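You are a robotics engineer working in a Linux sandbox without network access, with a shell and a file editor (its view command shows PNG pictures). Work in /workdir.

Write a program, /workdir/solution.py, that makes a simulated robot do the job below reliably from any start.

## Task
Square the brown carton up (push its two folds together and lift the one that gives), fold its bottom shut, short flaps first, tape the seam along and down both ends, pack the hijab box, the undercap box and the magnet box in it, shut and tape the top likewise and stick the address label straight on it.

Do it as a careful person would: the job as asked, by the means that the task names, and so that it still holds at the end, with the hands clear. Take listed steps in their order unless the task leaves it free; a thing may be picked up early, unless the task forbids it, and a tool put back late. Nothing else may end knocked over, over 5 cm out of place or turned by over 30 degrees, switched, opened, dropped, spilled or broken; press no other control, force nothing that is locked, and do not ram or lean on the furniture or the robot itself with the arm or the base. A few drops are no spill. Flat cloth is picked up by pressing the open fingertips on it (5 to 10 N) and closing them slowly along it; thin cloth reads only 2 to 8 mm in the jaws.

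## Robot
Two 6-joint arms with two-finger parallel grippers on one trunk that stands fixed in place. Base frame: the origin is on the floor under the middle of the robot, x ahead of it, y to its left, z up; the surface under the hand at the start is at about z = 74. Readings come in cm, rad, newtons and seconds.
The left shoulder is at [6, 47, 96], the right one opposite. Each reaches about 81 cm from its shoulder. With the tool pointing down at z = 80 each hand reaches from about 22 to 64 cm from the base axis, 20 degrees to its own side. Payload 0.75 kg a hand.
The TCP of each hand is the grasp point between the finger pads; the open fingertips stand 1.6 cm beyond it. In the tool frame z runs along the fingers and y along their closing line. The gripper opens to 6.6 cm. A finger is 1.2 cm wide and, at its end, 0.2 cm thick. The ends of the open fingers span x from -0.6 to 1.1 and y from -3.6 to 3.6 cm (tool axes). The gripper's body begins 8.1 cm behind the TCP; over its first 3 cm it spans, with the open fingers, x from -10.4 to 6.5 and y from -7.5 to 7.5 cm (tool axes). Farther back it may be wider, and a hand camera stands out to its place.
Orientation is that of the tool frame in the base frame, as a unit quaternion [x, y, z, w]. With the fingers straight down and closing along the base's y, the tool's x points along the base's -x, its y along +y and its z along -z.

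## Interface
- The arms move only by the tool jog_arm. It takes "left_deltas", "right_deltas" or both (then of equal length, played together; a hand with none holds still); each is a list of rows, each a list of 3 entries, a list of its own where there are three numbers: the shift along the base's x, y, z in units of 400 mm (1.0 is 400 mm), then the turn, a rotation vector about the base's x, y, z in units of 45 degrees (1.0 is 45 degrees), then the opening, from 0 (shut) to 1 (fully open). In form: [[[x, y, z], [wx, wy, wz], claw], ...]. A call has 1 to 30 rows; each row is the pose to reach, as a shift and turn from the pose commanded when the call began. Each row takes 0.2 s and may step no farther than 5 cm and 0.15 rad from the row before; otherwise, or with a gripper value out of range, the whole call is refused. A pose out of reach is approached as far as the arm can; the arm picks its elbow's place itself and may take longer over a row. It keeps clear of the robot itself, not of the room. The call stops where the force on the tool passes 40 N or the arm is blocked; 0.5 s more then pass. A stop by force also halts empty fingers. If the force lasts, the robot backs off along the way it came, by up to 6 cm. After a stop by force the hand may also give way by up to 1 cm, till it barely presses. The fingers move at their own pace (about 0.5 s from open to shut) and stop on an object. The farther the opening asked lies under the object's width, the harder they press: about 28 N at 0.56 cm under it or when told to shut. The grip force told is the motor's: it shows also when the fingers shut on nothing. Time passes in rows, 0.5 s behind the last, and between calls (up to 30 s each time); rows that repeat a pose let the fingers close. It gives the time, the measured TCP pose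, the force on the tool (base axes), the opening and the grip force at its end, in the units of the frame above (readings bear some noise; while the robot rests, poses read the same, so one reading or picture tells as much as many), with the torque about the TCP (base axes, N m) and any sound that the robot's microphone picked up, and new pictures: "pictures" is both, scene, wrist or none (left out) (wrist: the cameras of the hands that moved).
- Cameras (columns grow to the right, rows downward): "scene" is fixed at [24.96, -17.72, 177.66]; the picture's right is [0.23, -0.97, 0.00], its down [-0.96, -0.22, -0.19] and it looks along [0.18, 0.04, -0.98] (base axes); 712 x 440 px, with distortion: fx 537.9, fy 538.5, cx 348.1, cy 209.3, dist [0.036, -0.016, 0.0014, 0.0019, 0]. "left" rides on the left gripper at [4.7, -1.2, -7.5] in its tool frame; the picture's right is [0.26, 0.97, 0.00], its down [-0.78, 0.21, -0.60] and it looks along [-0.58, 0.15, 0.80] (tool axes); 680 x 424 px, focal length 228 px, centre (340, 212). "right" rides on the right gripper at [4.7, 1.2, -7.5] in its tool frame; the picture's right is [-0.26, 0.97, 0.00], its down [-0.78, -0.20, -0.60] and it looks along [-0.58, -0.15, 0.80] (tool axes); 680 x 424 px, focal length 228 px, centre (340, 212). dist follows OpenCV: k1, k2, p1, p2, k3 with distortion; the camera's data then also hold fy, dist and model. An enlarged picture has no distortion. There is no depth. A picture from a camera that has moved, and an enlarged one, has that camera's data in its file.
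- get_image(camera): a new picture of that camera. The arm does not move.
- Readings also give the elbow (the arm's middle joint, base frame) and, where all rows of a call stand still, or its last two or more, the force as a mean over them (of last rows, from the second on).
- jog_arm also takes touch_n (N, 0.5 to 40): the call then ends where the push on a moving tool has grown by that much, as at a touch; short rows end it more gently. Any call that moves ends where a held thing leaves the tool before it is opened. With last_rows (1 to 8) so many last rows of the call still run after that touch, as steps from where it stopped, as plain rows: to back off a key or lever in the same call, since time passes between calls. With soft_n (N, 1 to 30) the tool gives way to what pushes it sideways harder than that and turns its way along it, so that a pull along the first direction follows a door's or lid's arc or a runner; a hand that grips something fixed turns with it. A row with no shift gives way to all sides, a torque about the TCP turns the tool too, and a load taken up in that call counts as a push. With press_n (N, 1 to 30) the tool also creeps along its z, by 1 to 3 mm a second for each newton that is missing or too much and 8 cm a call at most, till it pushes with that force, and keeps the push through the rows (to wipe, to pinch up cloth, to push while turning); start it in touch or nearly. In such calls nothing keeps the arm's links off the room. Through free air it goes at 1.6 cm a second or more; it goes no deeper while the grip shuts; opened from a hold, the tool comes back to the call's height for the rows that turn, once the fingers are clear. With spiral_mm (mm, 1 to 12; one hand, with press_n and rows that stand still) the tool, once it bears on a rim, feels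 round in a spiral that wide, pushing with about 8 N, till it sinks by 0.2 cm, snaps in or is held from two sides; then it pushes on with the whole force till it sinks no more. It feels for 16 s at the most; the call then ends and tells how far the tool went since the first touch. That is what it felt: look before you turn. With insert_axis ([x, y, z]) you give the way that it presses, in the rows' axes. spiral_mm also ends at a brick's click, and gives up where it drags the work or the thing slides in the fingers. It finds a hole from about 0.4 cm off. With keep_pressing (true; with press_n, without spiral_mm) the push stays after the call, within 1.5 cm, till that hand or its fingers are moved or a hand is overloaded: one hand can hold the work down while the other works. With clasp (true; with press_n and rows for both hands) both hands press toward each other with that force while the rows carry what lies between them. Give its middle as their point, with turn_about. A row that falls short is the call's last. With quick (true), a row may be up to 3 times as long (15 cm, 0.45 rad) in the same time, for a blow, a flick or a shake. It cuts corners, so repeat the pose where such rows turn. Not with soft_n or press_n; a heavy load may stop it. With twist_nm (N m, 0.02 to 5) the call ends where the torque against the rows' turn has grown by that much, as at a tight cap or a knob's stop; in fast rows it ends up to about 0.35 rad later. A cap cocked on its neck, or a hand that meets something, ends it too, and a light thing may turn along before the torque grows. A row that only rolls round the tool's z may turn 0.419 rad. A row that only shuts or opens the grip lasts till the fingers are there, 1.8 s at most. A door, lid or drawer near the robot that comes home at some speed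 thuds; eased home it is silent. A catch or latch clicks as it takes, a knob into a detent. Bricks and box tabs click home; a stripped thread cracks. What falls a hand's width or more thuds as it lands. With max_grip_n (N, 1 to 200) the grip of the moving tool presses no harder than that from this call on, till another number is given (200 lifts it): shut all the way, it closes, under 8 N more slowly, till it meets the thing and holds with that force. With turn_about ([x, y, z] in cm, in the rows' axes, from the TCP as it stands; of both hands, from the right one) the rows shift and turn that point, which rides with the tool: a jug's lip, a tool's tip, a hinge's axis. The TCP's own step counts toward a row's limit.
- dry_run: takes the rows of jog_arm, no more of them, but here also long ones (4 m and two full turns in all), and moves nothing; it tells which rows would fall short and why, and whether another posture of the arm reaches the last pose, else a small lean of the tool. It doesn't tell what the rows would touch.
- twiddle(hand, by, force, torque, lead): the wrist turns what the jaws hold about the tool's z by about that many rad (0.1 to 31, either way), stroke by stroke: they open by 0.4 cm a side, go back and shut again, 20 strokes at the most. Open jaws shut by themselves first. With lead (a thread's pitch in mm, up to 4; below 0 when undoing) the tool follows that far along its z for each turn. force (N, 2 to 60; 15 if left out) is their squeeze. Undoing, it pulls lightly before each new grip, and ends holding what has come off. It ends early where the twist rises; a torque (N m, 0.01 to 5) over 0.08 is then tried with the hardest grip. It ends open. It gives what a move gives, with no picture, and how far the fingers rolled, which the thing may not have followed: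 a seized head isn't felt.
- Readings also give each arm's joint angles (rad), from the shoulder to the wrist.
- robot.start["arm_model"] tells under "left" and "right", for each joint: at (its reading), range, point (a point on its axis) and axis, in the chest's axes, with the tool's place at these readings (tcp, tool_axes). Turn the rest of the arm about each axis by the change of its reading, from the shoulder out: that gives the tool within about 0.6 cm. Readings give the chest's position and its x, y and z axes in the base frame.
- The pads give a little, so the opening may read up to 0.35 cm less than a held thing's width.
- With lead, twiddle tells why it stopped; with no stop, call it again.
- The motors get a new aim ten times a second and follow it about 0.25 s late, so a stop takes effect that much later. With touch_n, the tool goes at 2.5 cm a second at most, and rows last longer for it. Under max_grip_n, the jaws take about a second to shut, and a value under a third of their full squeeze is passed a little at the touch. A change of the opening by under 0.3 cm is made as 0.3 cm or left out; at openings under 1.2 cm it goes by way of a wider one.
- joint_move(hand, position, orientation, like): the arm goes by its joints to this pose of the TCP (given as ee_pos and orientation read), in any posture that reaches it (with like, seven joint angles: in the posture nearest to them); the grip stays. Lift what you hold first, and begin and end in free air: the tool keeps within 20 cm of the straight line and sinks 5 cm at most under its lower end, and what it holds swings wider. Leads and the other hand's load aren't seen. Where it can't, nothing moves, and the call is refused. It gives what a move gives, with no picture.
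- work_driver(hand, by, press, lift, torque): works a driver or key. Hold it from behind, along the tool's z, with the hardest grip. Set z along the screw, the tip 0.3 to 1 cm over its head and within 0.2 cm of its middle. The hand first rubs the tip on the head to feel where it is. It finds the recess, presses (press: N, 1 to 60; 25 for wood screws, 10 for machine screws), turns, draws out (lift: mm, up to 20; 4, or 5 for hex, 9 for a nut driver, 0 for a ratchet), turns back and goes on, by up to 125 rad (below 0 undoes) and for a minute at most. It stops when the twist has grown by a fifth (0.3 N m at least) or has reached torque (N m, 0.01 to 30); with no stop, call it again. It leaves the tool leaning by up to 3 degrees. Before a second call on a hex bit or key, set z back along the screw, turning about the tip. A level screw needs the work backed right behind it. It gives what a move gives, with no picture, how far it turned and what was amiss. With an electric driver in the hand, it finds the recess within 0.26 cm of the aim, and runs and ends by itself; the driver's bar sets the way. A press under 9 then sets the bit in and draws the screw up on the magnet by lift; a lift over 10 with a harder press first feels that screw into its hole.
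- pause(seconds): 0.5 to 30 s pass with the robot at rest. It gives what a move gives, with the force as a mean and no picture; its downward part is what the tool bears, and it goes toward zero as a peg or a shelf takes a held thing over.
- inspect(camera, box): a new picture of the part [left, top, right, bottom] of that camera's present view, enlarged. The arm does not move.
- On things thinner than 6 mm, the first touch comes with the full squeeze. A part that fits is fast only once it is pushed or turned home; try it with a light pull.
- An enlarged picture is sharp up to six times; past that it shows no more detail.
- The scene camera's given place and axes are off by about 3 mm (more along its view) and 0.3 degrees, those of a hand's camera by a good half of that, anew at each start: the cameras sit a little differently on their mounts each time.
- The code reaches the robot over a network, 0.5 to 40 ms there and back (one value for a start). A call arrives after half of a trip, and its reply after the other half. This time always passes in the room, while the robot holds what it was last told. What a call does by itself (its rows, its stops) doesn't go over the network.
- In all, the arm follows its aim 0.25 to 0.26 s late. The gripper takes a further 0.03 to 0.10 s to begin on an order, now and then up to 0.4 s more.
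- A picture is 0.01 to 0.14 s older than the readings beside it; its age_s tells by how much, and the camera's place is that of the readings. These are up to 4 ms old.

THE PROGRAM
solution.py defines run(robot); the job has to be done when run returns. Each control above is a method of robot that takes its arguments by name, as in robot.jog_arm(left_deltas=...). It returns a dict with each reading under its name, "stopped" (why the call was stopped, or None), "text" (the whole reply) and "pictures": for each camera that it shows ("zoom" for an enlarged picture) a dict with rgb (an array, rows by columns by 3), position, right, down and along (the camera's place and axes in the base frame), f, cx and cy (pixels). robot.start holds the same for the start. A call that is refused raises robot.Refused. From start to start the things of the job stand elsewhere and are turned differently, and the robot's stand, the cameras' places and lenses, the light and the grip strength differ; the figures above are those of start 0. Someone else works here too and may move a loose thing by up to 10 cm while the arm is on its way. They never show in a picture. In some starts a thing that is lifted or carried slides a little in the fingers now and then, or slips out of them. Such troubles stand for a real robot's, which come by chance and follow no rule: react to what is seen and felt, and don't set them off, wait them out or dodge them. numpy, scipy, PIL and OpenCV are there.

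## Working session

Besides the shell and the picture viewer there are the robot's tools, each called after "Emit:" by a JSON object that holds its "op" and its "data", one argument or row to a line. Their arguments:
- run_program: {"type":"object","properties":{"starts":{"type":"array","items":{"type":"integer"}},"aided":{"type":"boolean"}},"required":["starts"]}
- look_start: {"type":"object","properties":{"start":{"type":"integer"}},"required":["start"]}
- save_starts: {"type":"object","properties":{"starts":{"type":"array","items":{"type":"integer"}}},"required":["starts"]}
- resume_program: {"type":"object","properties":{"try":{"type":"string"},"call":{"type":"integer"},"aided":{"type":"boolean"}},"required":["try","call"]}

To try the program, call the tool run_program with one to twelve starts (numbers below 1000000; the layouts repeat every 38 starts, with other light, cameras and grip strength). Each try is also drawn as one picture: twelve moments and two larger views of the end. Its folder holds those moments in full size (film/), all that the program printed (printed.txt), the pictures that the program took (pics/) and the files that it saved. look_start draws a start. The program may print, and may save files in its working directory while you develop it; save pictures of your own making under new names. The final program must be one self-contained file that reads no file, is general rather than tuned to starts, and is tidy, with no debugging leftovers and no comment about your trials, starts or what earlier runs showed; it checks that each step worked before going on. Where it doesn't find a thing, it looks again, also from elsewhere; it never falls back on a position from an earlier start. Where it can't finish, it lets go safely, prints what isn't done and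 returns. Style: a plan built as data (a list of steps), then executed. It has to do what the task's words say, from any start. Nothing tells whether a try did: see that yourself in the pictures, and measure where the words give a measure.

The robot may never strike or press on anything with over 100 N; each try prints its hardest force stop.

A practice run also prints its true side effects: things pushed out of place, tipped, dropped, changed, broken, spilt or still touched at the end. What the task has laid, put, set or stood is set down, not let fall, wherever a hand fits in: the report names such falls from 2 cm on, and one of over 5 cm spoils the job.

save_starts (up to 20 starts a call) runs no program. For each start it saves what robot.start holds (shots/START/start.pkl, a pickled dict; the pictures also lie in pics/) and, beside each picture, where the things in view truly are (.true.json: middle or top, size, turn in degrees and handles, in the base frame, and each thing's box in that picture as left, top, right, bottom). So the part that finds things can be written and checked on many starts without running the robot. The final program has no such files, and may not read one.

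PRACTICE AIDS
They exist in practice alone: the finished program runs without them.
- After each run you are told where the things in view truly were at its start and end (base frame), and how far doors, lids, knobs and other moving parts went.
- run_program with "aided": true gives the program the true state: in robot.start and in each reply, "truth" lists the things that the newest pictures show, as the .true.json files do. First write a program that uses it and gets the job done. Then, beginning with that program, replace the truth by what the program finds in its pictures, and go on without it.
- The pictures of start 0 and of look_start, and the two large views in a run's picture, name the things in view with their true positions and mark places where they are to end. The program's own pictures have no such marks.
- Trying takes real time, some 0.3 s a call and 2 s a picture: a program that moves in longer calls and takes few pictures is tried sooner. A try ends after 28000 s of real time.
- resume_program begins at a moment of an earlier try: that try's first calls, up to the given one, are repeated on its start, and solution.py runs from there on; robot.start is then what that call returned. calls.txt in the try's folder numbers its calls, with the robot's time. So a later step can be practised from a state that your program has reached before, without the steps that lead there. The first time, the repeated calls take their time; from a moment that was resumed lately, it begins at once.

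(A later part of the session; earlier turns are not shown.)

View /workdir/v/a.png

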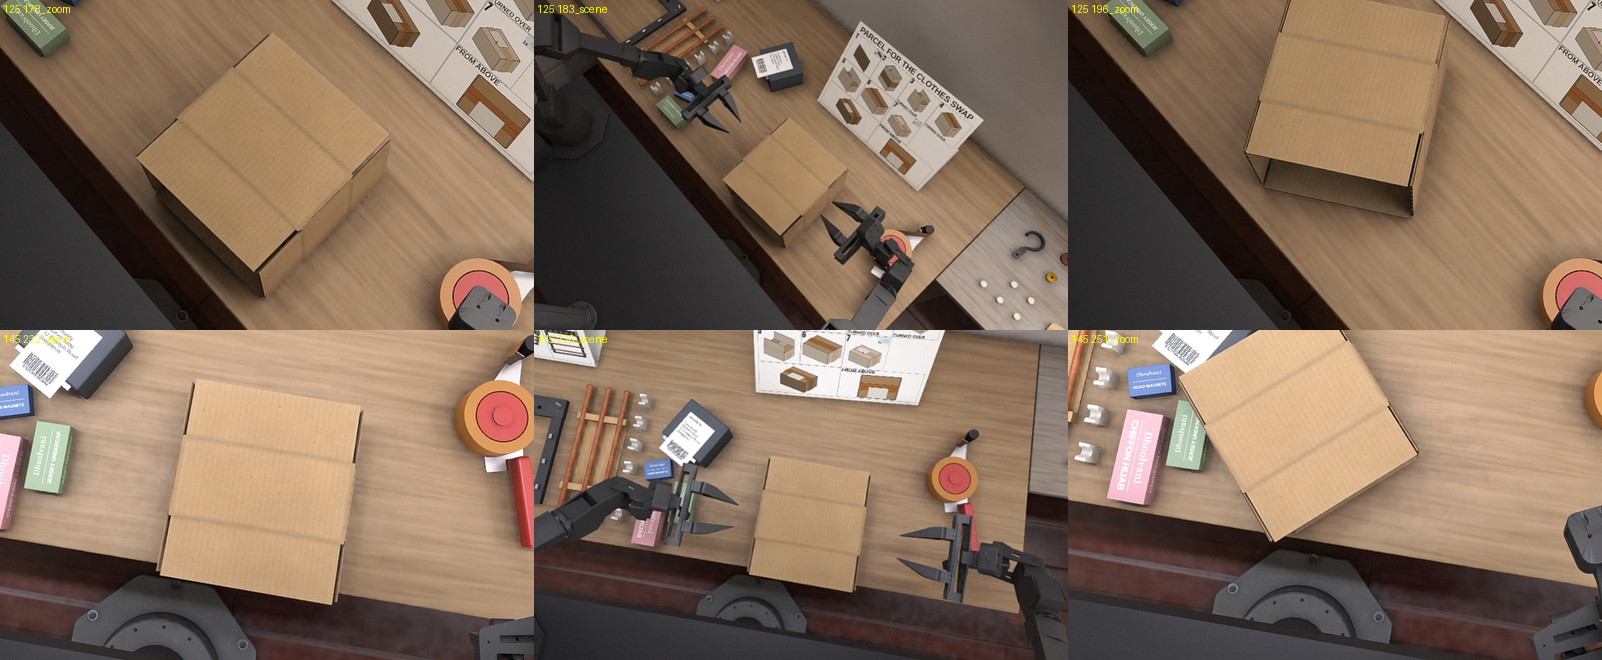

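```bash
cd /workdir; wc -l src/*.py; cat src/50_carton.py
```

```text
   119 src/10_geometry.py
   479 src/20_arms.py
   295 src/30_sight.py
   172 src/35_things.py
   299 src/40_job.py
   586 src/50_carton.py
   383 src/60_tape.py
   202 src/70_parking.py
   246 src/75_boxes.py
   145 src/80_label.py
    77 src/90_plan.py
  3003 total
# --------------------------------------------------------------------------------------------
# Making up the carton
# --------------------------------------------------------------------------------------------

SQUARE_ANGLES = range(60, 121, 3)
MOVABLE = ['carton'] + [box.name for box in BOXES]
FOLD_GRIP = 0.6
FOLDED_ANGLE, OVERBENT_ANGLE = 44, 155
OUTER_FINGER, INNER_FINGER = (vec(0, side * FOLD_GRIP * OPENING / 2, TIP) for side in (-1, 1))


def each_side(job, pose):
    """A waypoint for both hands: pose is given 1 for the left hand and -1 for the right."""
    return {job.left: pose(1), job.right: pose(-1)}


def lifted(waypoint, height):
    return {arm: moved(pose, height * Z) for arm, pose in waypoint.items()}


def note_carton(job, place, height):
    job.carton = place
    half = SIDE - FLAP * sin_cos(min(job.flaps.near, job.flaps.far, 0))[0] if job.rim else TUBE
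    job.room.blocks['carton'] = Block(place, 2 * END, 2 * half, height)


def find_lying_carton(job):
    place, angle = job.find('squared carton', lambda view: fit_lying_carton(
        view, job.carton, 8, SQUARE_ANGLES), job.carton.at(up=8), 19)
    note_carton(job, place.shifted(WIDTH / 2 * sin_cos(angle)[1]), WIDTH + 0.5)
    job.carton_view = job.found_in
    return angle


def find_carton(job, expected=None):
    """Finds the standing carton and how its flaps stand."""
    def fit(view):
        fits = (fit_standing_carton(view, job.rim, job.carton, expected or job.flaps, reach) for reach in (11, 22))
        return next(filter(None, fits), None)

    place, job.flaps = job.find('carton', fit, job.carton.at(up=job.rim - 3), 18)
    note_carton(job, place, job.rim + FLAP * max(sin_cos(angle)[1] for angle in job.flaps[:4]))
    job.carton_view = job.found_in


def confirm_carton(job):
    """Makes sure that nobody has moved the squared carton while the hands were on their way."""
    faces = standing_carton(job.rim, job.flaps) if job.rim else lying_carton(90)
    edges = Edges(job.look()).without_robot()
    seen, score = edges.fit(faces, job.carton, 10, 20)
    here = edges.fit(faces, job.carton, 0.8, 2)[1]
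    log('   confirm', rnd(job.carton.local(seen.at())), round(seen.yaw - job.carton.yaw), round(score, 2), round(here, 2))
    if (not seen.near(job.carton, 1.5, 4) and score > 1.12 * here
            and edges.novelty(Edges(job.carton_view), faces, seen) > 0.06):
        raise Trouble('the carton is no longer where it was')


def squaring_poses(job, place):
    """The left fingers as a stop at one fold, and the outer right finger behind the other."""
    lifter = lean(-place.u, 20, 90)
    behind = place.at(LENGTH / 2 + WIDTH + 1.8, -1)
    return {job.left: tip_at(place.at(-LENGTH / 2 - 1.7, -1), lean(place.u, 36, -90), 0),
            job.right: Pose(behind - lifter @ OUTER_FINGER, lifter, FOLD_GRIP)}


# Where both hands hold the carton's ends: how high and how far across, how far they are rolled
# about its length, and how far each is tilted about the line through its fingertips.
# The fingertips bear the carton's weight only at tilts up to about 15 degrees.
Hold = namedtuple('Hold', 'up across roll tilts')
LYING_HOLD, STOOD_UP_HOLD = Hold(10.2, -2, 0, (10, 10)), Hold(TUBE + 2, 2.5, 90, (8, -8))
FLIP_HOLD, FLIPPED_HOLD = Hold(11, 0, 188, (-11, -11)), Hold(6.85, 0, 8, (11, 11))
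SHIFTING_HOLDS = Hold(14.5, 0, 90, (13, -13)), Hold(16, 0, 0, (13, 13))


def clasp(job, place, hold, gap=0.0, squeeze=0.0):
    """Both hands with their fingertips on the carton's ends."""
    def pose(side):
        way = side * place.u
        R = turn(-place.u, hold.roll) @ lean(way, 90 - hold.tilts[side < 0])
        return tip_at(place.at(0, hold.across, hold.up) - (END + 0.05 + gap) * way, R, 0.6, squeeze * way)

    return each_side(job, pose)


def cradle(job, place, gap=0.0, squeeze=0.0, rim=UPRIGHT, diagonal=1):
    """Both hands with their open fingers astride two opposite corners of the standing carton."""
    def pose(side):
        middle, way = place.at(up=rim - 3.45), side * unit(place.u - diagonal * place.n)
        corner = middle - side * (END * place.u - diagonal * SIDE * place.n)
        return tip_at(corner + (1.9 - gap) * way, lean(way, 50), 0.7, squeeze * unit(middle - corner))

    return each_side(job, pose)


def flat_points(place):
    along = (-LENGTH / 2, LENGTH / 2 + WIDTH)
    return place.world(grid(along, (-TUBE, TUBE), 1, 1.5).reshape(-1, 3))


def hands_points(waypoints):
    return np.vstack([outer_points(pose) for waypoint in waypoints for pose in waypoint.values()])


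def squaring_points(job, place):
    """The low points that the carton and the hands take up while it is squared and picked up."""
    hands = [squaring_poses(job, place)] + [clasp(job, place, LYING_HOLD, gap) for gap in (0, 2)]
    leaning = np.vstack([grid((-LENGTH / 2 - up,) * 2, (-TUBE, TUBE), up, 1.5)[0] for up in range(9)])
    return np.vstack([flat_points(place), hands_points(hands), place.world(leaning)])


def squaring_place(job):
    def merit(place):
        room = job.room.clearance(squaring_points(job, place), MOVABLE)
        return min(1.0, room), place.x, min(2.0, room), -abs(place.y - min(job.carton.y, -13))

    return max((Place(max(x, job.room.edge + 9), y, -90) for x in (40, 38, 36) for y in range(-17, -5)),
               key=merit)


def floor_points(place):
    return place.world(grid((-END - 1.5, END + 1.5), (-SIDE - 1.5, SIDE + 1.5), 1, 1.5).reshape(-1, 3))


def bottom_up_place(upright):
    """The place for work on the bottom that goes with a place for work on the upright carton."""
    return Place(upright.x, min(upright.y, -6), np.interp(upright.x, (37, 42), (-52, -58)))


def working_place(job):
    return job.standing if job.rim == UPRIGHT else bottom_up_place(job.standing)


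def standing_points(job, place):
    """The low points that the standing carton takes up, and the hands that shift it."""
    return np.vstack([floor_points(place), floor_points(bottom_up_place(place)),
                      floor_points(taping_place(job)),
                      hands_points([cradle(job, place, 2)])])


def flipping_points(job, place):
    """The low points that the carton and the hands take up while it is turned over."""
    hands = [clasp(job, place, hold, gap) for hold in (FLIP_HOLD, FLIPPED_HOLD) for gap in (0, 2)]
    return np.vstack([floor_points(place), hands_points(hands)])


def roomiest(job, places, points, enough):
    """Those of the places whose points keep that clear of the fixed things, or come nearest to it."""
    room = [min(enough, job.room.clearance(points(job, place), MOVABLE)) for place in places]
    return [place for place, clearance in zip(places, room) if clearance > max(room) - 0.3]


def standing_places(job):
    """Places where both arms can work on the upright carton, the best first."""
    return roomiest(job, [Place(max(x, job.room.edge + 7), y, yaw)
                          for x, y, yaw in ((37, -4, -49), (37, -6, -50), (36, -8, -51))], standing_points, 0)


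def flipping_places(job, room):
    """Places where both arms can turn the carton over and then shift it, the best first."""
    places = [Place(max(x, job.room.edge + 8), y, -73)
              for x, y in ((41, -10), (39, -13), (37, -16), (42, -7), (42, -4))]
    return roomiest(job, [place for place in places if slack('left', cradle(job, place)[job.left]) > 4],
                    flipping_points, room)


# Where the left and the right fingertips may bear on the flat carton to slide it, the best first.
SLIDING_POINTS = [((-6, -3.5), (17, 3)), ((-3, -7), (15, 6)), ((2, -9), (13, 9))]


def sliding_poses(job, points, place, up=1.1, push=0):
    """The hands with their fingertips on those points of the flat carton that are not None."""
    leans = lean(heading(-80), 36, -90), lean(heading(75), 15)
    return {arm: tip_at(place.at(*point, up), R, 0, -push * Z)
            for arm, point, R in zip(job.body.arms, points, leans) if point}


def next_slide(job, start, goal):
    """Where the hands bear for a slide, and its end. The right hand alone brings it within reach."""
    def usable(points, place):
        left, right = sliding_poses(job, points, place).values()
        return (slack('left', left) > 5.5 and job.room.clearance(outer_points(left), MOVABLE) > 1
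                and min(left.p[0], right.p[0]) > max(job.room.edge + 4, 30))

    towards = unit(goal.at() - start.at() + 4 * Y)
    for distance, share, points in itertools.product(range(20), (1, 0.7, 0.4), SLIDING_POINTS):
        place = Place(*(start.at() + distance * towards)[:2], start.yaw)
        end = goal if share == 1 else place.toward(goal, share)
        if usable(points, place) and usable(points, end):
            if distance:
                return (None, (WIDTH / 2, 0)), Place(*(place.at() + 2 * towards)[:2], start.yaw)
            return points, end
    return SLIDING_POINTS[0], goal


def aimed_off(aim, goal, reached):
    """Where to aim next for a goal, after aiming like this has brought a thing that far."""
    return Place(*(aim + np.clip(np.subtract(goal, reached), (-1, -1, -5), (1, 1, 5))))


def slide_flat_carton(job):
    """Slides the flat carton under the fingertips to where both hands can work on it."""
    body, goal, aim = job.body, job.squaring, job.squaring
    find_flat_carton(job)
    for _ in range(8):
        start = job.carton
        if start.near(goal, 1.5, 5):
            return
        points, end = next_slide(job, start, aim)
        hands = partial(sliding_poses, job, points)
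        body.travel([hands(start, 5), hands(end)])
        body.settle(*hands(start))
        seen = fit_flat_carton(job.look(), start, 2, 5)
        stayed = seen and seen.near(start, 1.7, 4)
        if stayed:
            body.move([hands(start), hands(start, push=6)], speed=1)
            body.move([hands(start.toward(end, share), push=6) for share in np.linspace(0.2, 1, 5)],
                      speed=1, spin=0.05)
            body.move([hands(end), hands(end, 8)], speed=2)
        find_flat_carton(job)
        if stayed and end is aim:
            aim = aimed_off(aim, goal, job.carton)
    if not job.carton.near(goal, 2.5, 7):
        raise Trouble('the flat carton does not slide into place')


def on_arc(hinge, u, angle, radius=WIDTH):
    sin, cos = sin_cos(angle)
    return hinge + radius * (cos * u + sin * Z)


def raise_fold(job, finger_height):
    """Pushes the two folds together and lifts the right one until the carton is square.

    Gives the hinge that the fold turns about, or None if the carton stayed flat.
    """
    body, left, right = job.body, job.left, job.right
    down = squaring_poses(job, job.carton)
    body.travel([lifted(down, 7), down])
    body.move([lifted(down, 1.5)])
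    body.settle(left, right)
    seen = fit_flat_carton(job.look(), job.carton, 2, 5)
    if not seen or not seen.near(job.carton, 1.8, 4):
        body.move([lifted(down, 8)])
        return None
    if not seen.near(job.carton, 0.7, 2.5):
        job.carton = job.carton.toward(seen, 0.6)
        down = squaring_poses(job, job.carton)
        body.move([lifted(down, 1.5)], speed=1)
        body.settle(left, right)
    u, right.point = job.carton.u, OUTER_FINGER
    body.move([lifted(down, 0.9)], speed=0.6)
    body.touch_down(body.arms, 1.75, 0.25)
    body.move([{left: Pose(left.pose.p - 0.3 * Z), right: Pose(right.pose.p + finger_height * Z)}],
              speed=0.7)
    for _ in range(4):
        body.shift(right, -0.81 * u)
        body.level(right)
    body.shift(right, -1.8 * u, speed=0.7)
    hinge = right.place() - WIDTH * u - 0.52 * Z

    def arc(angle, inward, ahead=0.5):
        return right.at(on_arc(hinge, u, angle, WIDTH - inward) - ahead * u, down[right].R)

    body.go(right, arc(14, 1.8, 0), arc(14, 0, 4), speed=0.6)
    body.go(right, arc(25, 2.8), arc(40, 2.2), arc(55, 1.6), speed=1.2)
    seen = fit_lying_carton(job.zoom(job.carton.at(4, 0, 6), 22), job.carton, 2, range(2, 80, 4))
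    if seen and seen[1] > 30:
        body.go(right, arc(65, 1.4), arc(75, 1.3), arc(86, 1.3), speed=1.2)
        return hinge
    body.go(right, arc(40, 1), arc(20, 0), arc(10, -1), arc(10, -3), speed=1.2)
    body.move([lifted(down, 8)], speed=2)
    right.empty()
    return None


def bend_past_square(job, hinge):
    """Rolls the right hand out of the fold onto the top wall, and leans the carton over with it."""
    body, left, right, place = job.body, job.left, job.right, job.carton
    fold, stop, u = right.place(), left.goal.p, place.u
    angle = math.degrees(math.acos((fold - hinge) @ u / WIDTH))
    body.go(right, right.at(fold, turn(place.n, 6) @ lean(place.n, 0), push=-4 * u - 6 * Z), spin=0.06)
    right.point = INNER_FINGER
    hinge = fold - FOLD_GRIP * OPENING * u + 0.3 * Z - on_arc(ZERO, u, angle)

    def on_top(angle, down, ahead=0.0):
        return right.at(on_arc(hinge, u, angle), turn(place.n, -10) @ lean(place.n, 18),
                        push=-ahead * u - down * Z)

    body.go(right, on_top(angle, 12, 4), spin=0.06)
    body.go(left, Pose(stop - 2 * u + Z), Pose(stop - 14 * u + 14 * Z))
    body.go(right, on_top(92, 12, 4), on_top(102, 11, 2.5), on_top(112, 9.5, 1), on_top(123, 8),
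            on_top(135, 7), speed=1.2)
    body.wait(30)
    body.go(right, on_top(122, 5), on_top(110, 3), on_top(98, 2), on_top(92, 0), speed=1.2)
    body.shift(right, 6 * Z, speed=2)
    right.empty()


def square_up(job):
    for finger_height in (0.88, 0.8, 0.96, 0.88, 0.72, 1.04):
        slide_flat_carton(job)
        hinge = raise_fold(job, finger_height)
        if hinge is not None:
            break
    else:
        raise Trouble('the flat carton does not open')
    bend_past_square(job, hinge)
    note_carton(job, job.carton, WIDTH + 0.5)
    if abs(find_lying_carton(job) - 90) > 13:
        raise Trouble('the carton does not stay square')


def move_carton(job, stages, force):
    """Squeezes the carton between both hands and takes it through the stages.

    Each stage gives the hands' poses for a gap to the carton or a squeeze on it.
    """
    body, first, last = job.body, stages[0], stages[-1]
    spread = job.rim and min(job.flaps.near, job.flaps.far) < -15
    approach = [lifted(first(9), 12), first(9), first(2)] if spread else [lifted(first(4), 16), first(2)]
    retreat = [last(9), lifted(last(9), 12)] if spread else [lifted(last(3.5), 2), lifted(last(4.5), 16)]
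    way = first(0, 1)[job.left].push
    body.travel(approach + [stage() for stage in stages])
    confirm_carton(job)
    body.move(approach[1:])
    body.settle(job.left, job.right)
    body.move([first()], speed=1)
    squeeze = force
    for _ in range(4):
        body.move([first(0, squeeze)], speed=1)
        # The softer an arm is, the better it tells the force.
        missing = force - np.average([-job.left.force() @ way, job.right.force() @ way],
                                     weights=[arm.give(way) ** 2 for arm in body.arms])
        log('   squeeze', round(squeeze, 1), 'missing', round(missing, 1), 'F', rnd(job.left.force()), rnd(job.right.force()), 'lag', rnd([job.left.lag() @ way, -job.right.lag() @ way]), 'give', round(job.left.give(way), 2), round(job.right.give(way), 2))
        squeeze = float(np.clip(squeeze + 1.1 * missing, force - 4, force + 6))
        if abs(missing) < 1:
            break
    if abs(missing) > 3:
        body.move(approach[::-1], speed=2)
        raise Trouble('the hands do not get hold of the carton')
    body.move([stage(0, squeeze) for stage in stages[:-1]], speed=2)
    if not body.move([last(0, squeeze), last(), last(2)], speed=1, may_stop=True):
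        body.move([last(2)], speed=1, may_stop=True)
    body.move(retreat, speed=3, may_stop=True)


def carry_carton(job, stages, force):
    """Carries the carton by its ends through places, each with its hold."""
    move_carton(job, [partial(clasp, job, *stage) for stage in stages], force)


def raised(hold, height):
    return hold._replace(up=hold.up + height)


def place_to_clasp(job, hold, planned):
    """The carton's place, or one a little nearer to the planned one if the hands need that room."""
    across = np.clip(job.carton.local(planned.at())[1], -1, 1)
    yaw = job.carton.yaw + np.clip(planned.yaw - job.carton.yaw, -5, 5)
    nearer = job.carton.shifted(0, across)._replace(yaw=yaw)
    return max((job.carton.toward(nearer, share) for share in (0, 0.5, 1)), key=lambda place: min(
        1.0, job.room.clearance(hands_points([clasp(job, place, hold, gap) for gap in (0, 2, 4)]), ['carton'])))


def rolling_hold(job, place):
    """A hold high enough for the carton's outer edge to swing clear of all things as it is stood up."""
    radius = math.hypot(TUBE - LYING_HOLD.across, LYING_HOLD.up)
    arc = vec(*((along, radius * cos - 1, -radius * sin) for along in np.linspace(-END, END, 9)
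                for sin, cos in map(sin_cos, range(30, 101, 7))))
    return max((raised(STOOD_UP_HOLD, height) for height in (5.5, 7.5, 9.5, 12)), key=lambda hold: min(
        1.5, job.room.clearance(place.world(arc + hold.up * Z), ['carton'])))


def stand_bottom_up(job):
    """Lifts the squared carton by its ends and stands it on its open top flaps."""
    job.rim = None
    find_lying_carton(job)
    start, goal = place_to_clasp(job, LYING_HOLD, job.squaring), working_place(job)
    over = goal._replace(yaw=start.yaw)
    high = rolling_hold(job, over)
    stages = [(start, LYING_HOLD), (start, LYING_HOLD._replace(up=high.up))]
    stages += [(over, Hold(high.up, 2.5 * roll / 45 - 2.5, roll, (10 - roll / 9,) * 2))
               for roll in range(0, 91, 10)]
    stages += [(over.toward(goal, share), high._replace(tilts=(8 * share, -8 * share)))
               for share in np.linspace(0.1, 1, 10)]
    carry_carton(job, stages + [(goal, raised(STOOD_UP_HOLD, up)) for up in (2, -0.2)], 5)
    job.rim, job.flaps = BOTTOM_UP, OPEN
    note_carton(job, goal, 2 * TUBE)
    find_carton(job)


def shifting_options(job, end):
    """The stages of each way to bring the carton to a place: lifted by its ends, or slid by its corners.

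    Pressed at its corners, a carton with no flap folded would collapse.
    """
    way = [job.carton.toward(end, share) for share in np.linspace(0, 1, 7)]
    slid = [[partial(cradle, job, place, rim=job.rim, diagonal=diagonal) for place in way] for diagonal in (1, -1)]
    if job.rim == UPRIGHT:
        return slid + [[partial(clasp, job, place, FLIPPED_HOLD) for place in way]]
    carried = [[partial(clasp, job, *stage) for stage in
                ((way[0], hold), *((place, raised(hold, 1.5)) for place in way), (end, hold))]
               for hold in SHIFTING_HOLDS]
    return carried[:1] + (slid if job.flaps.left > 45 else []) + carried[1:]


def next_shift(job, goal):
    """The stages and the end of the longest shift toward a goal that the arms can make."""
    def ease(stages):
        waypoints = [stages[0](4)] + [stage() for stage in stages]
        room = job.room.clearance(hands_points(waypoints), ['carton']) + 1.5
        return min(room / 10, *(best_posture(arm.hand, [waypoint[arm] for waypoint in waypoints])[1]
                                for arm in job.body.arms))

    options = [(stages, end) for end in (job.carton.toward(goal, share) for share in (1, 0.6, 0.3))
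               for stages in shifting_options(job, end)]
    return max(options, key=lambda option: min(-0.02, ease(option[0])))


def shift_carton(job, goal, distance=2.0, angle=3.5):
    """Brings the standing carton to a place, unless it is near enough."""
    aim = goal
    find_carton(job)
    for _ in range(4):
        if job.carton.near(goal, distance, angle):
            return
        stages, end = next_shift(job, aim)
        move_carton(job, stages, 4 if stages[0].func is cradle else 5)
        note_carton(job, end, job.room.blocks['carton'].height)
        find_carton(job)
        if end.near(aim, 0.1, 0.1):
            aim = aimed_off(aim, goal, job.carton)
    if not job.carton.near(goal, distance + 1, angle + 3):
        raise Trouble('the carton does not come to its place')


def turn_over(job):
    """Lifts the carton by its ends and turns it from its top flaps onto its taped bottom."""
    job.rim, job.flaps, goal = BOTTOM_UP, SHUT, job.flipping
    shift_carton(job, goal)
    start = place_to_clasp(job, FLIP_HOLD, goal)
    stages = [(start.toward(goal, share), Hold(18.5, 0, 188 - 180 * share, (-11 * sin_cos(180 * share)[1],) * 2))
              for share in np.linspace(0, 1, 19)]
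    carry_carton(job, [(start, FLIP_HOLD)] + stages + [(goal, raised(FLIPPED_HOLD, up)) for up in (2, -0.4)], 7)
    job.rim, job.flaps = UPRIGHT, OPEN
    note_carton(job, goal, UPRIGHT + FLAP)
    find_carton(job)


def fold_short_flaps(job):
    """Folds both short flaps in and pinches each against its wall, so that they stay down."""
    shift_carton(job, working_place(job), 3, 6)
    body, place, hinge = job.body, job.carton, job.rim - 0.35

    def at(inward, up, push_in=0, push_down=0, grip=1.0):
        def pose(side):
            way = side * place.u
            return tip_at(place.at(0, 3, hinge + up) + (inward - END + 0.2) * way, lean(place.n, 20),
                          grip, push_in * way - push_down * Z)
        return each_side(job, pose)

    body.travel([at(-7, 10), at(1.4, -2.8)])
    confirm_carton(job)
    body.move([at(-7, 6)])
    body.settle(job.left, job.right)
    body.move([at(-4.5, 5.7), at(-3.4, 5.5, 2), at(-1, 4.5, 2, 2), at(1, 2.7, 1, 3),
               at(1.6, 0.5, 0, 3), at(1.4, -2.8, 0, 3)], speed=1.5)
    spans = {arm: min(OPENING, 0.55 + (TABLE + hinge + 0.4 - arm.place()[2])
                      * math.tan(math.radians(180 - OVERBENT_ANGLE))) for arm in body.arms}
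    body.move([{arm: at(span / 2 - 0.2, -2.8, 0, 2, 1 + (span / OPENING - 1) * share)[arm]
                for arm, span in spans.items()} for share in (0.3, 0.6, 1)], hold=4, may_stop=True)
    body.wait(10)
    body.move([at(1.2, -2.8)], hold=2, may_stop=True)
    body.move([at(1.2, 2), at(-5, 11)], speed=2)
    find_carton(job, job.flaps._replace(right=85, left=85, shear=0))
    if min(job.flaps.left, job.flaps.right) < 60:
        raise Trouble('the short flaps do not stay down')


def on_long_flaps(job, angles, sense, backing, gap=0.0, wide=0.0):
    """The shut fingers at the far flap (left hand) and the near one, and the ways in which they push.

    sense is 1 to fold the flaps in and -1 to spread them. wide takes the hands farther apart.
    A hand that is backing stays by the crease, where its push does not turn the flap.
    """
    place = job.carton

    def pose(side):
        angle = angles[int(side < 0)]
        radius = np.interp(angle, (-20, 0, 35, 55, 90), (5.6, 5.9, 5.9, 5.1, 5.6)) if sense > 0 else 5.6
        if backing[int(side < 0)]:
            angle, radius = (angle, 2.0) if angle < 20 else (0, -1.5)
        inward, (sin, cos) = -side * place.n, sin_cos(angle)
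        along, way = sin * inward + cos * Z, sense * (cos * inward - sin * Z)
        yaw, tilt, offset = ((max(place.yaw - 30, -83), 55 - 9 * max(sin, 0), 0.7 + 0.4 * sense) if side > 0
                             else (place.yaw + 115, 35, 0))
        hinge = place.at(offset, 0, job.rim) - (SIDE - wide * min(sin, 0)) * inward
        tip = hinge + radius * along - (gap + 0.15 + 0.45 * cos) * way
        return tip_at(tip, lean(heading(yaw), tilt, -90 * side), 0, way)

    return each_side(job, pose)


def pushing(waypoint, forces):
    return {arm: pose._replace(push=force * pose.push) for (arm, pose), force in zip(waypoint.items(), forces)}


def turn_long_flaps(job, first, last, sense):
    """Turns the flaps, pushing as hard as it takes to keep up with them. Tells whether they gave way."""
    body, spans = job.body, np.abs(last - first)
    forces = np.full(2, 4.0)
    for turned in (12, *np.linspace(21, spans.max(), int(spans.max() / 14))):
        angles = first + sense * np.minimum(turned, spans)
        waypoint = on_long_flaps(job, angles, sense, spans == 0)
        # The flatter a flap lies, the less backing its push needs.
        most = np.where(spans, 11, np.interp(angles[spans.argmax()], (35, 50, 85), (11, 6.5, 0)))
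        for _ in range(5):
            forces = np.clip(forces, 0, most)
            if not body.move([pushing(waypoint, forces)], speed=1.5, may_stop=True):
                return False
            lags = vec(*((pose.p - arm.pose.p) @ pose.push for arm, pose in waypoint.items()))
            forces += np.clip(0.8 * lags / [arm.give(pose.push) for arm, pose in waypoint.items()], -2.5, 2.5)
            if all((lags < 0.5) | (forces > most + 0.5)):
                break
        if lags.sum() > 3:
            return False
    return True


def bend_long_flaps(job, first, last, rest):
    """Takes the far flap and the near one from their first angles to their last ones.

    The hand at a flap that stays keeps the carton from sliding. The others leave at the angle rest.
    Tells whether the flaps gave way.
    """
    body, backing, sense = job.body, first == last, np.sign(sum(last - first))
    rest = np.where(backing, first, rest)

    def beside(angles, gap=0.0, wide=0.0):
        return pushing(on_long_flaps(job, angles, sense, backing, gap, wide), (0, 0))

    entry = [{arm: within_reach(arm.hand, pose, 3.5) for arm, pose in waypoint.items()}
             for waypoint in (lifted(beside(first, 3.5, 3), 6), beside(first, 3.5, 3), beside(first, 3.5))]
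    body.travel(entry + [beside(first), beside(last)])
    confirm_carton(job)
    body.move(entry[1:])
    body.settle(job.left, job.right)
    body.move([beside(first, 0.3)], speed=1.5)
    if not turn_long_flaps(job, first, last, sense):
        body.move([{arm: Pose(arm.pose.p + Z, push=ZERO) for arm in body.arms}, entry[0]], speed=1.5)
        return False
    body.wait(10)
    leaving = [beside(angles, gap) for angles, gap in zip(np.linspace(last, rest, 7), np.linspace(0, 1, 7))]
    for arms in ([job.left], [job.right]) if sense > 0 else [body.arms]:
        body.move([{arm: waypoint[arm] for arm in arms} for waypoint in leaving + [lifted(beside(rest, 1.5), 6)]],
                  speed=1.5)
    return True


def fold_long_flaps(job):
    """Folds the long flaps in: together if they are spread, else one after the other.

    A fresh crease gives all at once, which would leave a push on the other flap with no backing.
    """
    shift_carton(job, working_place(job), 3, 5)
    spread = max(job.flaps.far, job.flaps.near) < -20
    for folding in [(True, True)] if spread else [(True, False), (False, True)]:
        first = vec(job.flaps.far, job.flaps.near)
        if first[list(folding)].min() >= FOLDED_ANGLE:
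            continue
        gave = bend_long_flaps(job, first, np.where(folding, 90, first), 20)
        far, near = np.where(folding, AJAR.far, first)
        find_carton(job, job.flaps._replace(far=far, near=near) if gave else None)
        if not gave and max(job.flaps.near, job.flaps.far) < 15:
            fold_short_flaps(job)
        if not gave or vec(job.flaps.far, job.flaps.near)[list(folding)].min() < FOLDED_ANGLE:
            raise Trouble('the long flaps do not fold down')


def spread_long_flaps(job):
    """Bends the long flaps outward, so that the hand that packs fits between them."""
    shift_carton(job, job.standing)
    bend_long_flaps(job, np.minimum((job.flaps.far, job.flaps.near), 0), vec(-66, -74), -10)
    find_carton(job, Flaps(-SPREAD, 0, -SPREAD, 0))
    if max(job.flaps.near, job.flaps.far) > -20:
        raise Trouble('the long flaps do not stay spread')
```

```bash
cd /workdir; cat src/35_things.py; cat src/90_plan.py; ls dev/ | head -150 | tr '\n' ' '; cat dev/r6.py; cat dev/full.py
```

```text
# --------------------------------------------------------------------------------------------
# The things of the job
# --------------------------------------------------------------------------------------------

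Box = namedtuple('Box', 'name size colour')
HIJAB = Box('hijab box', (13.5, 5.5, 3.8), PINK)
UNDERCAP = Box('undercap box', (10.0, 5.0, 3.4), GREEN)
MAGNET = Box('magnet box', (6.5, 4.5, 2.6), BLUE)
BOXES = (HIJAB, UNDERCAP, MAGNET)

LABEL_SIZE = (11.4, 7.6)
FEEDER_HEIGHT = 7.5

# The carton's place is the middle of the wall that it lies on, or else of its footprint.
LENGTH, WIDTH, HEIGHT, FLAP = 22.0, 15.0, 10.1, 7.6
END, SIDE = 11.3, 7.7
TUBE = HEIGHT / 2 + FLAP
BANDS = ((-TUBE, -HEIGHT / 2), (-HEIGHT / 2, HEIGHT / 2), (HEIGHT / 2, TUBE))

# The height of the long flaps' hinges as the carton stands on its open top flaps or on its bottom.
BOTTOM_UP, UPRIGHT = 17.65, 10.45

# How far each upper flap is folded in from upright, and how far the walls are out of square.
Flaps = namedtuple('Flaps', 'near right far left shear', defaults=(0,))
OPEN, AJAR, SHUT = Flaps(0, 0, 0, 0), Flaps(50, 85, 50, 85), Flaps(90, 90, 90, 90)

# The tape gun lies on its side, its length along u.
GUN_MIDDLE = 2.9
GUN_ROLL = vec(3.9, 0.7, 0)
GUN_ROLLER = vec(14.2, -5.0, GUN_MIDDLE)


def flat_carton():
    folds = (-LENGTH / 2, WIDTH - LENGTH / 2, LENGTH / 2 + WIDTH)
    return [slab(along, across, 0.9 + 0.2 * (along[0] > 0))
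            for along in zip(folds, folds[1:]) for across in BANDS]


def lying_carton(angle):
    """The carton on a long wall, with its short walls raised by that angle."""
    sin, cos = sin_cos(angle)
    side = (WIDTH + 0.2) * vec(cos, 0, sin)
    left, right = vec(0.1 - END, 0, 0.2), vec(END - 0.1, 0, 0.2)
    folds = (left, right, right + side, left + side, left)
    return [plate(a + low * Y, b + low * Y, (high - low) * Y)
            for a, b in zip(folds, folds[1:]) for low, high in BANDS]


def standing_carton(rim, flaps):
    sin, cos = sin_cos(flaps.shear)
    hinges = slab((-END, END), (-SIDE, SIDE), rim) @ np.array([X, vec(sin, cos, 0), Z])
    faces = sides(hinges, HEIGHT)
    if rim == BOTTOM_UP:
        faces += sides(hinges - HEIGHT * Z, FLAP)
    if flaps == SHUT:
        return faces + [hinges]
    for a, b, angle, drop in zip(hinges, np.roll(hinges, -1, axis=0), flaps, (0, 0.35, 0, 0.35)):
        (sin, cos), slot = sin_cos(angle), 0.5 * unit(b - a)
        if not drop or min(flaps.near, flaps.far) < 80:
            reach = FLAP * (sin * np.cross(Z, unit(b - a)) + cos * Z)
            faces.append(plate(a + slot - drop * Z, b - slot - drop * Z, reach))
    return faces


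def lying_gun():
    """The outline of the gun's red parts, the handle and the hub."""
    handle = slab((-15.3, -2.3), (-2.9, -0.7), GUN_MIDDLE + 0.9)
    return [handle, ring(GUN_ROLL + (GUN_MIDDLE + 2.6) * Z, 3.6)]


def label_face(up):
    length, width = LABEL_SIZE
    return [slab((-length / 2, length / 2), (-width / 2, width / 2), up)]


def blobs(view, colour, up, area, region=((20, 78), (-72, 55))):
    """The places of the largest patches of a colour at a height, of about that area or less."""
    points = grid(*region, TABLE + up)
    mask = ndimage.binary_closing(view.sample(view.likeness(colour), points) > 0.5, iterations=2)
    labels, count = ndimage.label(ndimage.binary_opening(mask, iterations=2))
    patches = [points[labels == index + 1][:, :2] for index in range(count)]
    patches = [p for p in patches if 0.25 * area < len(p) / 4 < 3.2 * area]
    return [Place(*p.mean(axis=0), bearing(np.linalg.eigh(np.cov(p.T))[1][:, 1]))
            for p in sorted(patches, key=len, reverse=True)[:4]]


def box_top(box, foot=0.0):
    length, width, height = box.size
    return grid((0.4 - length / 2, length / 2 - 0.4), (0.4 - width / 2, width / 2 - 0.4),
                foot + height, 0.3)


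def fit_box(view, box, guess, reach, swing, foot=0.0):
    """The place of a box near a guess and how sure that is, or None if it is not there."""
    place, score = Edges(view, box.colour).fit(cuboid(box.size, foot), guess, reach, swing)
    like, seen = view.share(box.colour, place.world(box_top(box, foot)))
    return (place, score * like) if like > 0.7 and seen > 0.25 and score > 0.25 else None


def spot_box(view, box):
    length, width, height = box.size
    fits = [fit_box(view, box, guess, 3, 90)
            for guess in blobs(view, box.colour, height, length * width, ((22, 70), (-45, 48)))]
    fits = [fit for fit in fits if fit]
    return max(fits, key=lambda fit: fit[1])[0] if fits else None


def fit_flat_carton(view, guess, reach, swing):
    place, score = Edges(view).fit(flat_carton(), guess, reach, swing)
    return place if score > 0.38 else None


def fit_lying_carton(view, guess, reach, angles):
    """The place of the lying carton and the angle of its short walls, or None."""
    edges, angle, place = Edges(view), angles[len(angles) // 2], guess
    for _ in range(3):
        place, _ = edges.fit(lying_carton(angle), place, reach, 3 * reach)
        options = [(place.shifted(share * WIDTH * (sin_cos(angle)[1] - sin_cos(other)[1])), other)
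                   for other in angles for share in (0, 0.5, 1)]
        place, angle = max(options, key=lambda option: edges.evidence(lying_carton(option[1]), option[0]))
        reach = 1
    return (place, angle) if edges.evidence(lying_carton(angle), place) > 18 else None


def fit_standing_carton(view, rim, guess, expected, reach):
    """The place of the standing carton and the angles of its flaps, or None."""
    edges = Edges(view)

    def merit(flaps, place):
        surprise = sum(min(abs(a - b) / 10, 4) for a, b in zip(flaps[:4], expected))
        return edges.evidence(standing_carton(rim, flaps), place) - surprise

    def fit(flaps, place, reach):
        place, _ = edges.fit(standing_carton(rim, flaps), place, reach, 2.5 * reach)
        return merit(flaps, place), place, flaps

    loose = rim == BOTTOM_UP and expected.left < 45
    _, place, flaps = max(fit(expected._replace(shear=shear), guess, reach)
                          for shear in ((-24, -16, -8, 0, 8, 16, 24) if loose else (0,)))
    for name in () if expected == SHUT else ('near', 'far', 'right', 'left'):
        options = [flaps] + [flaps._replace(**{name: angle}) for angle in range(-90, 91, 6)]
        flaps = max(options, key=lambda option: merit(option, place))
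    evidence, place, flaps = fit(flaps, place, 1)
    return (place, flaps) if evidence > 26 else None


def fit_gun(view, guess, reach, swing):
    place, score = Edges(view, RED).fit(lying_gun(), guess, reach, swing)
    return place if score > 0.38 else None


def spot_gun(view):
    """The gun wherever it lies on the robot's right, and whichever way it is turned."""
    edges = Edges(view, RED)
    fits = [edges.fit(lying_gun(), patch, 11, 180)
            for patch in blobs(view, RED, 2 * GUN_MIDDLE, 40, ((22, 72), (-78, 5)))]
    place, score = max(fits, key=lambda fit: fit[1], default=(None, 0))
    return place._replace(yaw=wrap(place.yaw)) if score > 0.5 else None


def spot_label(view):
    """The label on its dark feeder. u points from the label's free end into the feeder."""
    fits = []
    for guess in blobs(view, WHITE, FEEDER_HEIGHT, np.prod(LABEL_SIZE), ((42, 80), (-5, 45))):
        place, score = Edges(view, WHITE).fit(label_face(FEEDER_HEIGHT), guess, 3, 90)
        for end in place.both_ways():
            rim = np.vstack([grid((-2, 8), across, FEEDER_HEIGHT).reshape(-1, 3)
                             for across in ((-5.6, -4.6), (4.6, 5.6))])
            dark = (view.sample(view.likeness(GREY), end.world(rim)) > 0.5).mean()
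            if score > 0.5 and dark > 0.6 and abs(end.yaw) < 90:
                fits.append((score * dark, end))
    return max(fits)[1] if fits else None
# --------------------------------------------------------------------------------------------
# The plan
# --------------------------------------------------------------------------------------------

Step = namedtuple('Step', 'what action tries', defaults=(4,))

PLAN = [
    Step('find the things', survey, 2),
    Step('move the boxes out of the way', make_room, 6),
    Step('square the carton up', square_up),
    Step('stand the carton bottom up', stand_bottom_up),
    Step('fold the short bottom flaps', fold_short_flaps),
    Step('fold the long bottom flaps', fold_long_flaps),
    Step('tape the bottom', tape_seam),
    Step('see that the tape gun is back', tidy_gun_away, 2),
    Step('see that the boxes are out of the way', keep_room),
    Step('turn the carton over', turn_over),
    Step('spread the long top flaps', spread_long_flaps),
    *(Step(f'pack the {box.name}', partial(pack, box=box)) for box in BOXES),
    Step('fold the short top flaps', fold_short_flaps),
    Step('fold the long top flaps', fold_long_flaps),
    Step('tape the top', tape_seam),
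    Step('see that the tape gun is back', tidy_gun_away, 2),
    Step('stick the label on', label_carton, 6),
    Step('see that the label is straight', check_label, 2),
]


def back_off(job):
    """Takes the low hands off whatever they touch: back along the fingers, and then up."""
    low = {arm: arm.pose._replace(push=ZERO) for arm in job.body.arms if arm.place()[2] < TABLE + 27}
    if low:
        for up, speed in ((1.5, 1.5), (13.5, 2.5)):
            job.body.move([{arm: within_reach(arm.hand, moved(pose, up * Z - 3 * pose.R[:, 2]), 6)
                            for arm, pose in low.items()}], speed=speed, may_stop=True)


def put_things_down(job):
    """Puts the tape gun or a box that a hand still holds back where it was taken from."""
    if job.gun_hold and holds_gun(job):
        put_gun_back(job)
    job.right.empty()
    job.gun_hold = None
    if job.held and holds_box(job, job.held.box):
        set_box_down(job, job.held.origin)
    elif job.held:
        let_go(job)
    if not job.pinch:
        job.left.empty()


def attempt(job, action):
    """Runs an action. Gives what went wrong, or None."""
    try:
        action(job)
    except (Trouble, job.robot.Refused) as trouble:
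        return str(trouble)
    return None


def carry_out(job, step):
    for _ in range(step.tries):
        trouble = attempt(job, step.action)
        if trouble is None:
            return True
        print(f'Trying to {step.what}: {trouble}.')
        for remedy in (back_off, put_things_down):
            attempt(job, remedy)
    return False


def run(robot):
    job, undone = Job(robot), list(PLAN)
    while undone and carry_out(job, undone[0]):
        undone.pop(0)
    attempt(job, Job.stand_clear)
    print('Not done: ' + '; '.join(step.what for step in undone) + '.' if undone else 'All done.')
__pycache__ boxpics.pkl confirms.pkl crop.py ed.py ends.pkl exp.py fr.py fr2.py full.py gunpics.pkl guns.json harness.py kin.py layouts.py lib0.py lib1.py load.py mont.py off.py r1.py r10.py r11.py r12.py r13.py r14.py r2.py r20.py r3.py r4.py r5.py r6.py r7.py r8.py r9.py st.py st2.py t1.py t10.py t100.py t101.py t102.py t103.py t104.py t105.py t106.py t107.py t108.py t109.py t11.py t110.py t111.py t112.py t12.py t13.py t14.py t15.py t16.py t17.py t18.py t19.py t2.py t20.py t21.py t22.py t23.py t24.py t25.py t26.py t27.py t28.py t29.py t3.py t30.py t31.py t32.py t4.py t40.py t41.py t42.py t43.py t44.py t45.py t46.py t47.py t48.py t49.py t5.py t50.py t51.py t52.py t53.py t54.py t55.py t56.py t57.py t58.py t6.py t60.py t61.py t62.py t63.py t64.py t65.py t66.py t67.py t68.py t69.py t7.py t70.py t71.py t72.py t73.py t74.py t75.py t76.py t77.py t78.py t79.py t8.py t80.py t81.py t82.py t83.py t84.py t85.py t86.py t87.py t88.py t90.py t91.py t92.py t93.py t94.py t95.py t96.py t97.py tapes.pkl tz.py views.py vis0.py which.txt wz.py wz2.py x_flap.py x_gun.py x_open.py x_pack.py x_tape.py x_work.py import os
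def run(robot):
    run_,idx,*more=open('/workdir/dev/which.txt').read().split(); idx=int(idx)
    job=load_job(robot,run_,f's{idx}'); trace_roller(job,True)
    for a in job.body.arms: a.__dict__.setdefault('told_exactly',False)
    job.__dict__.setdefault('pinch',None)
    if not more: PLAN[idx]=PLAN[idx]._replace(tries=1)
    go_on(job,idx,int(more[0]) if more else idx+1)
def run(robot):
    job=Job(Proxy(robot)); trace_roller(job,False); go_on(job)
```

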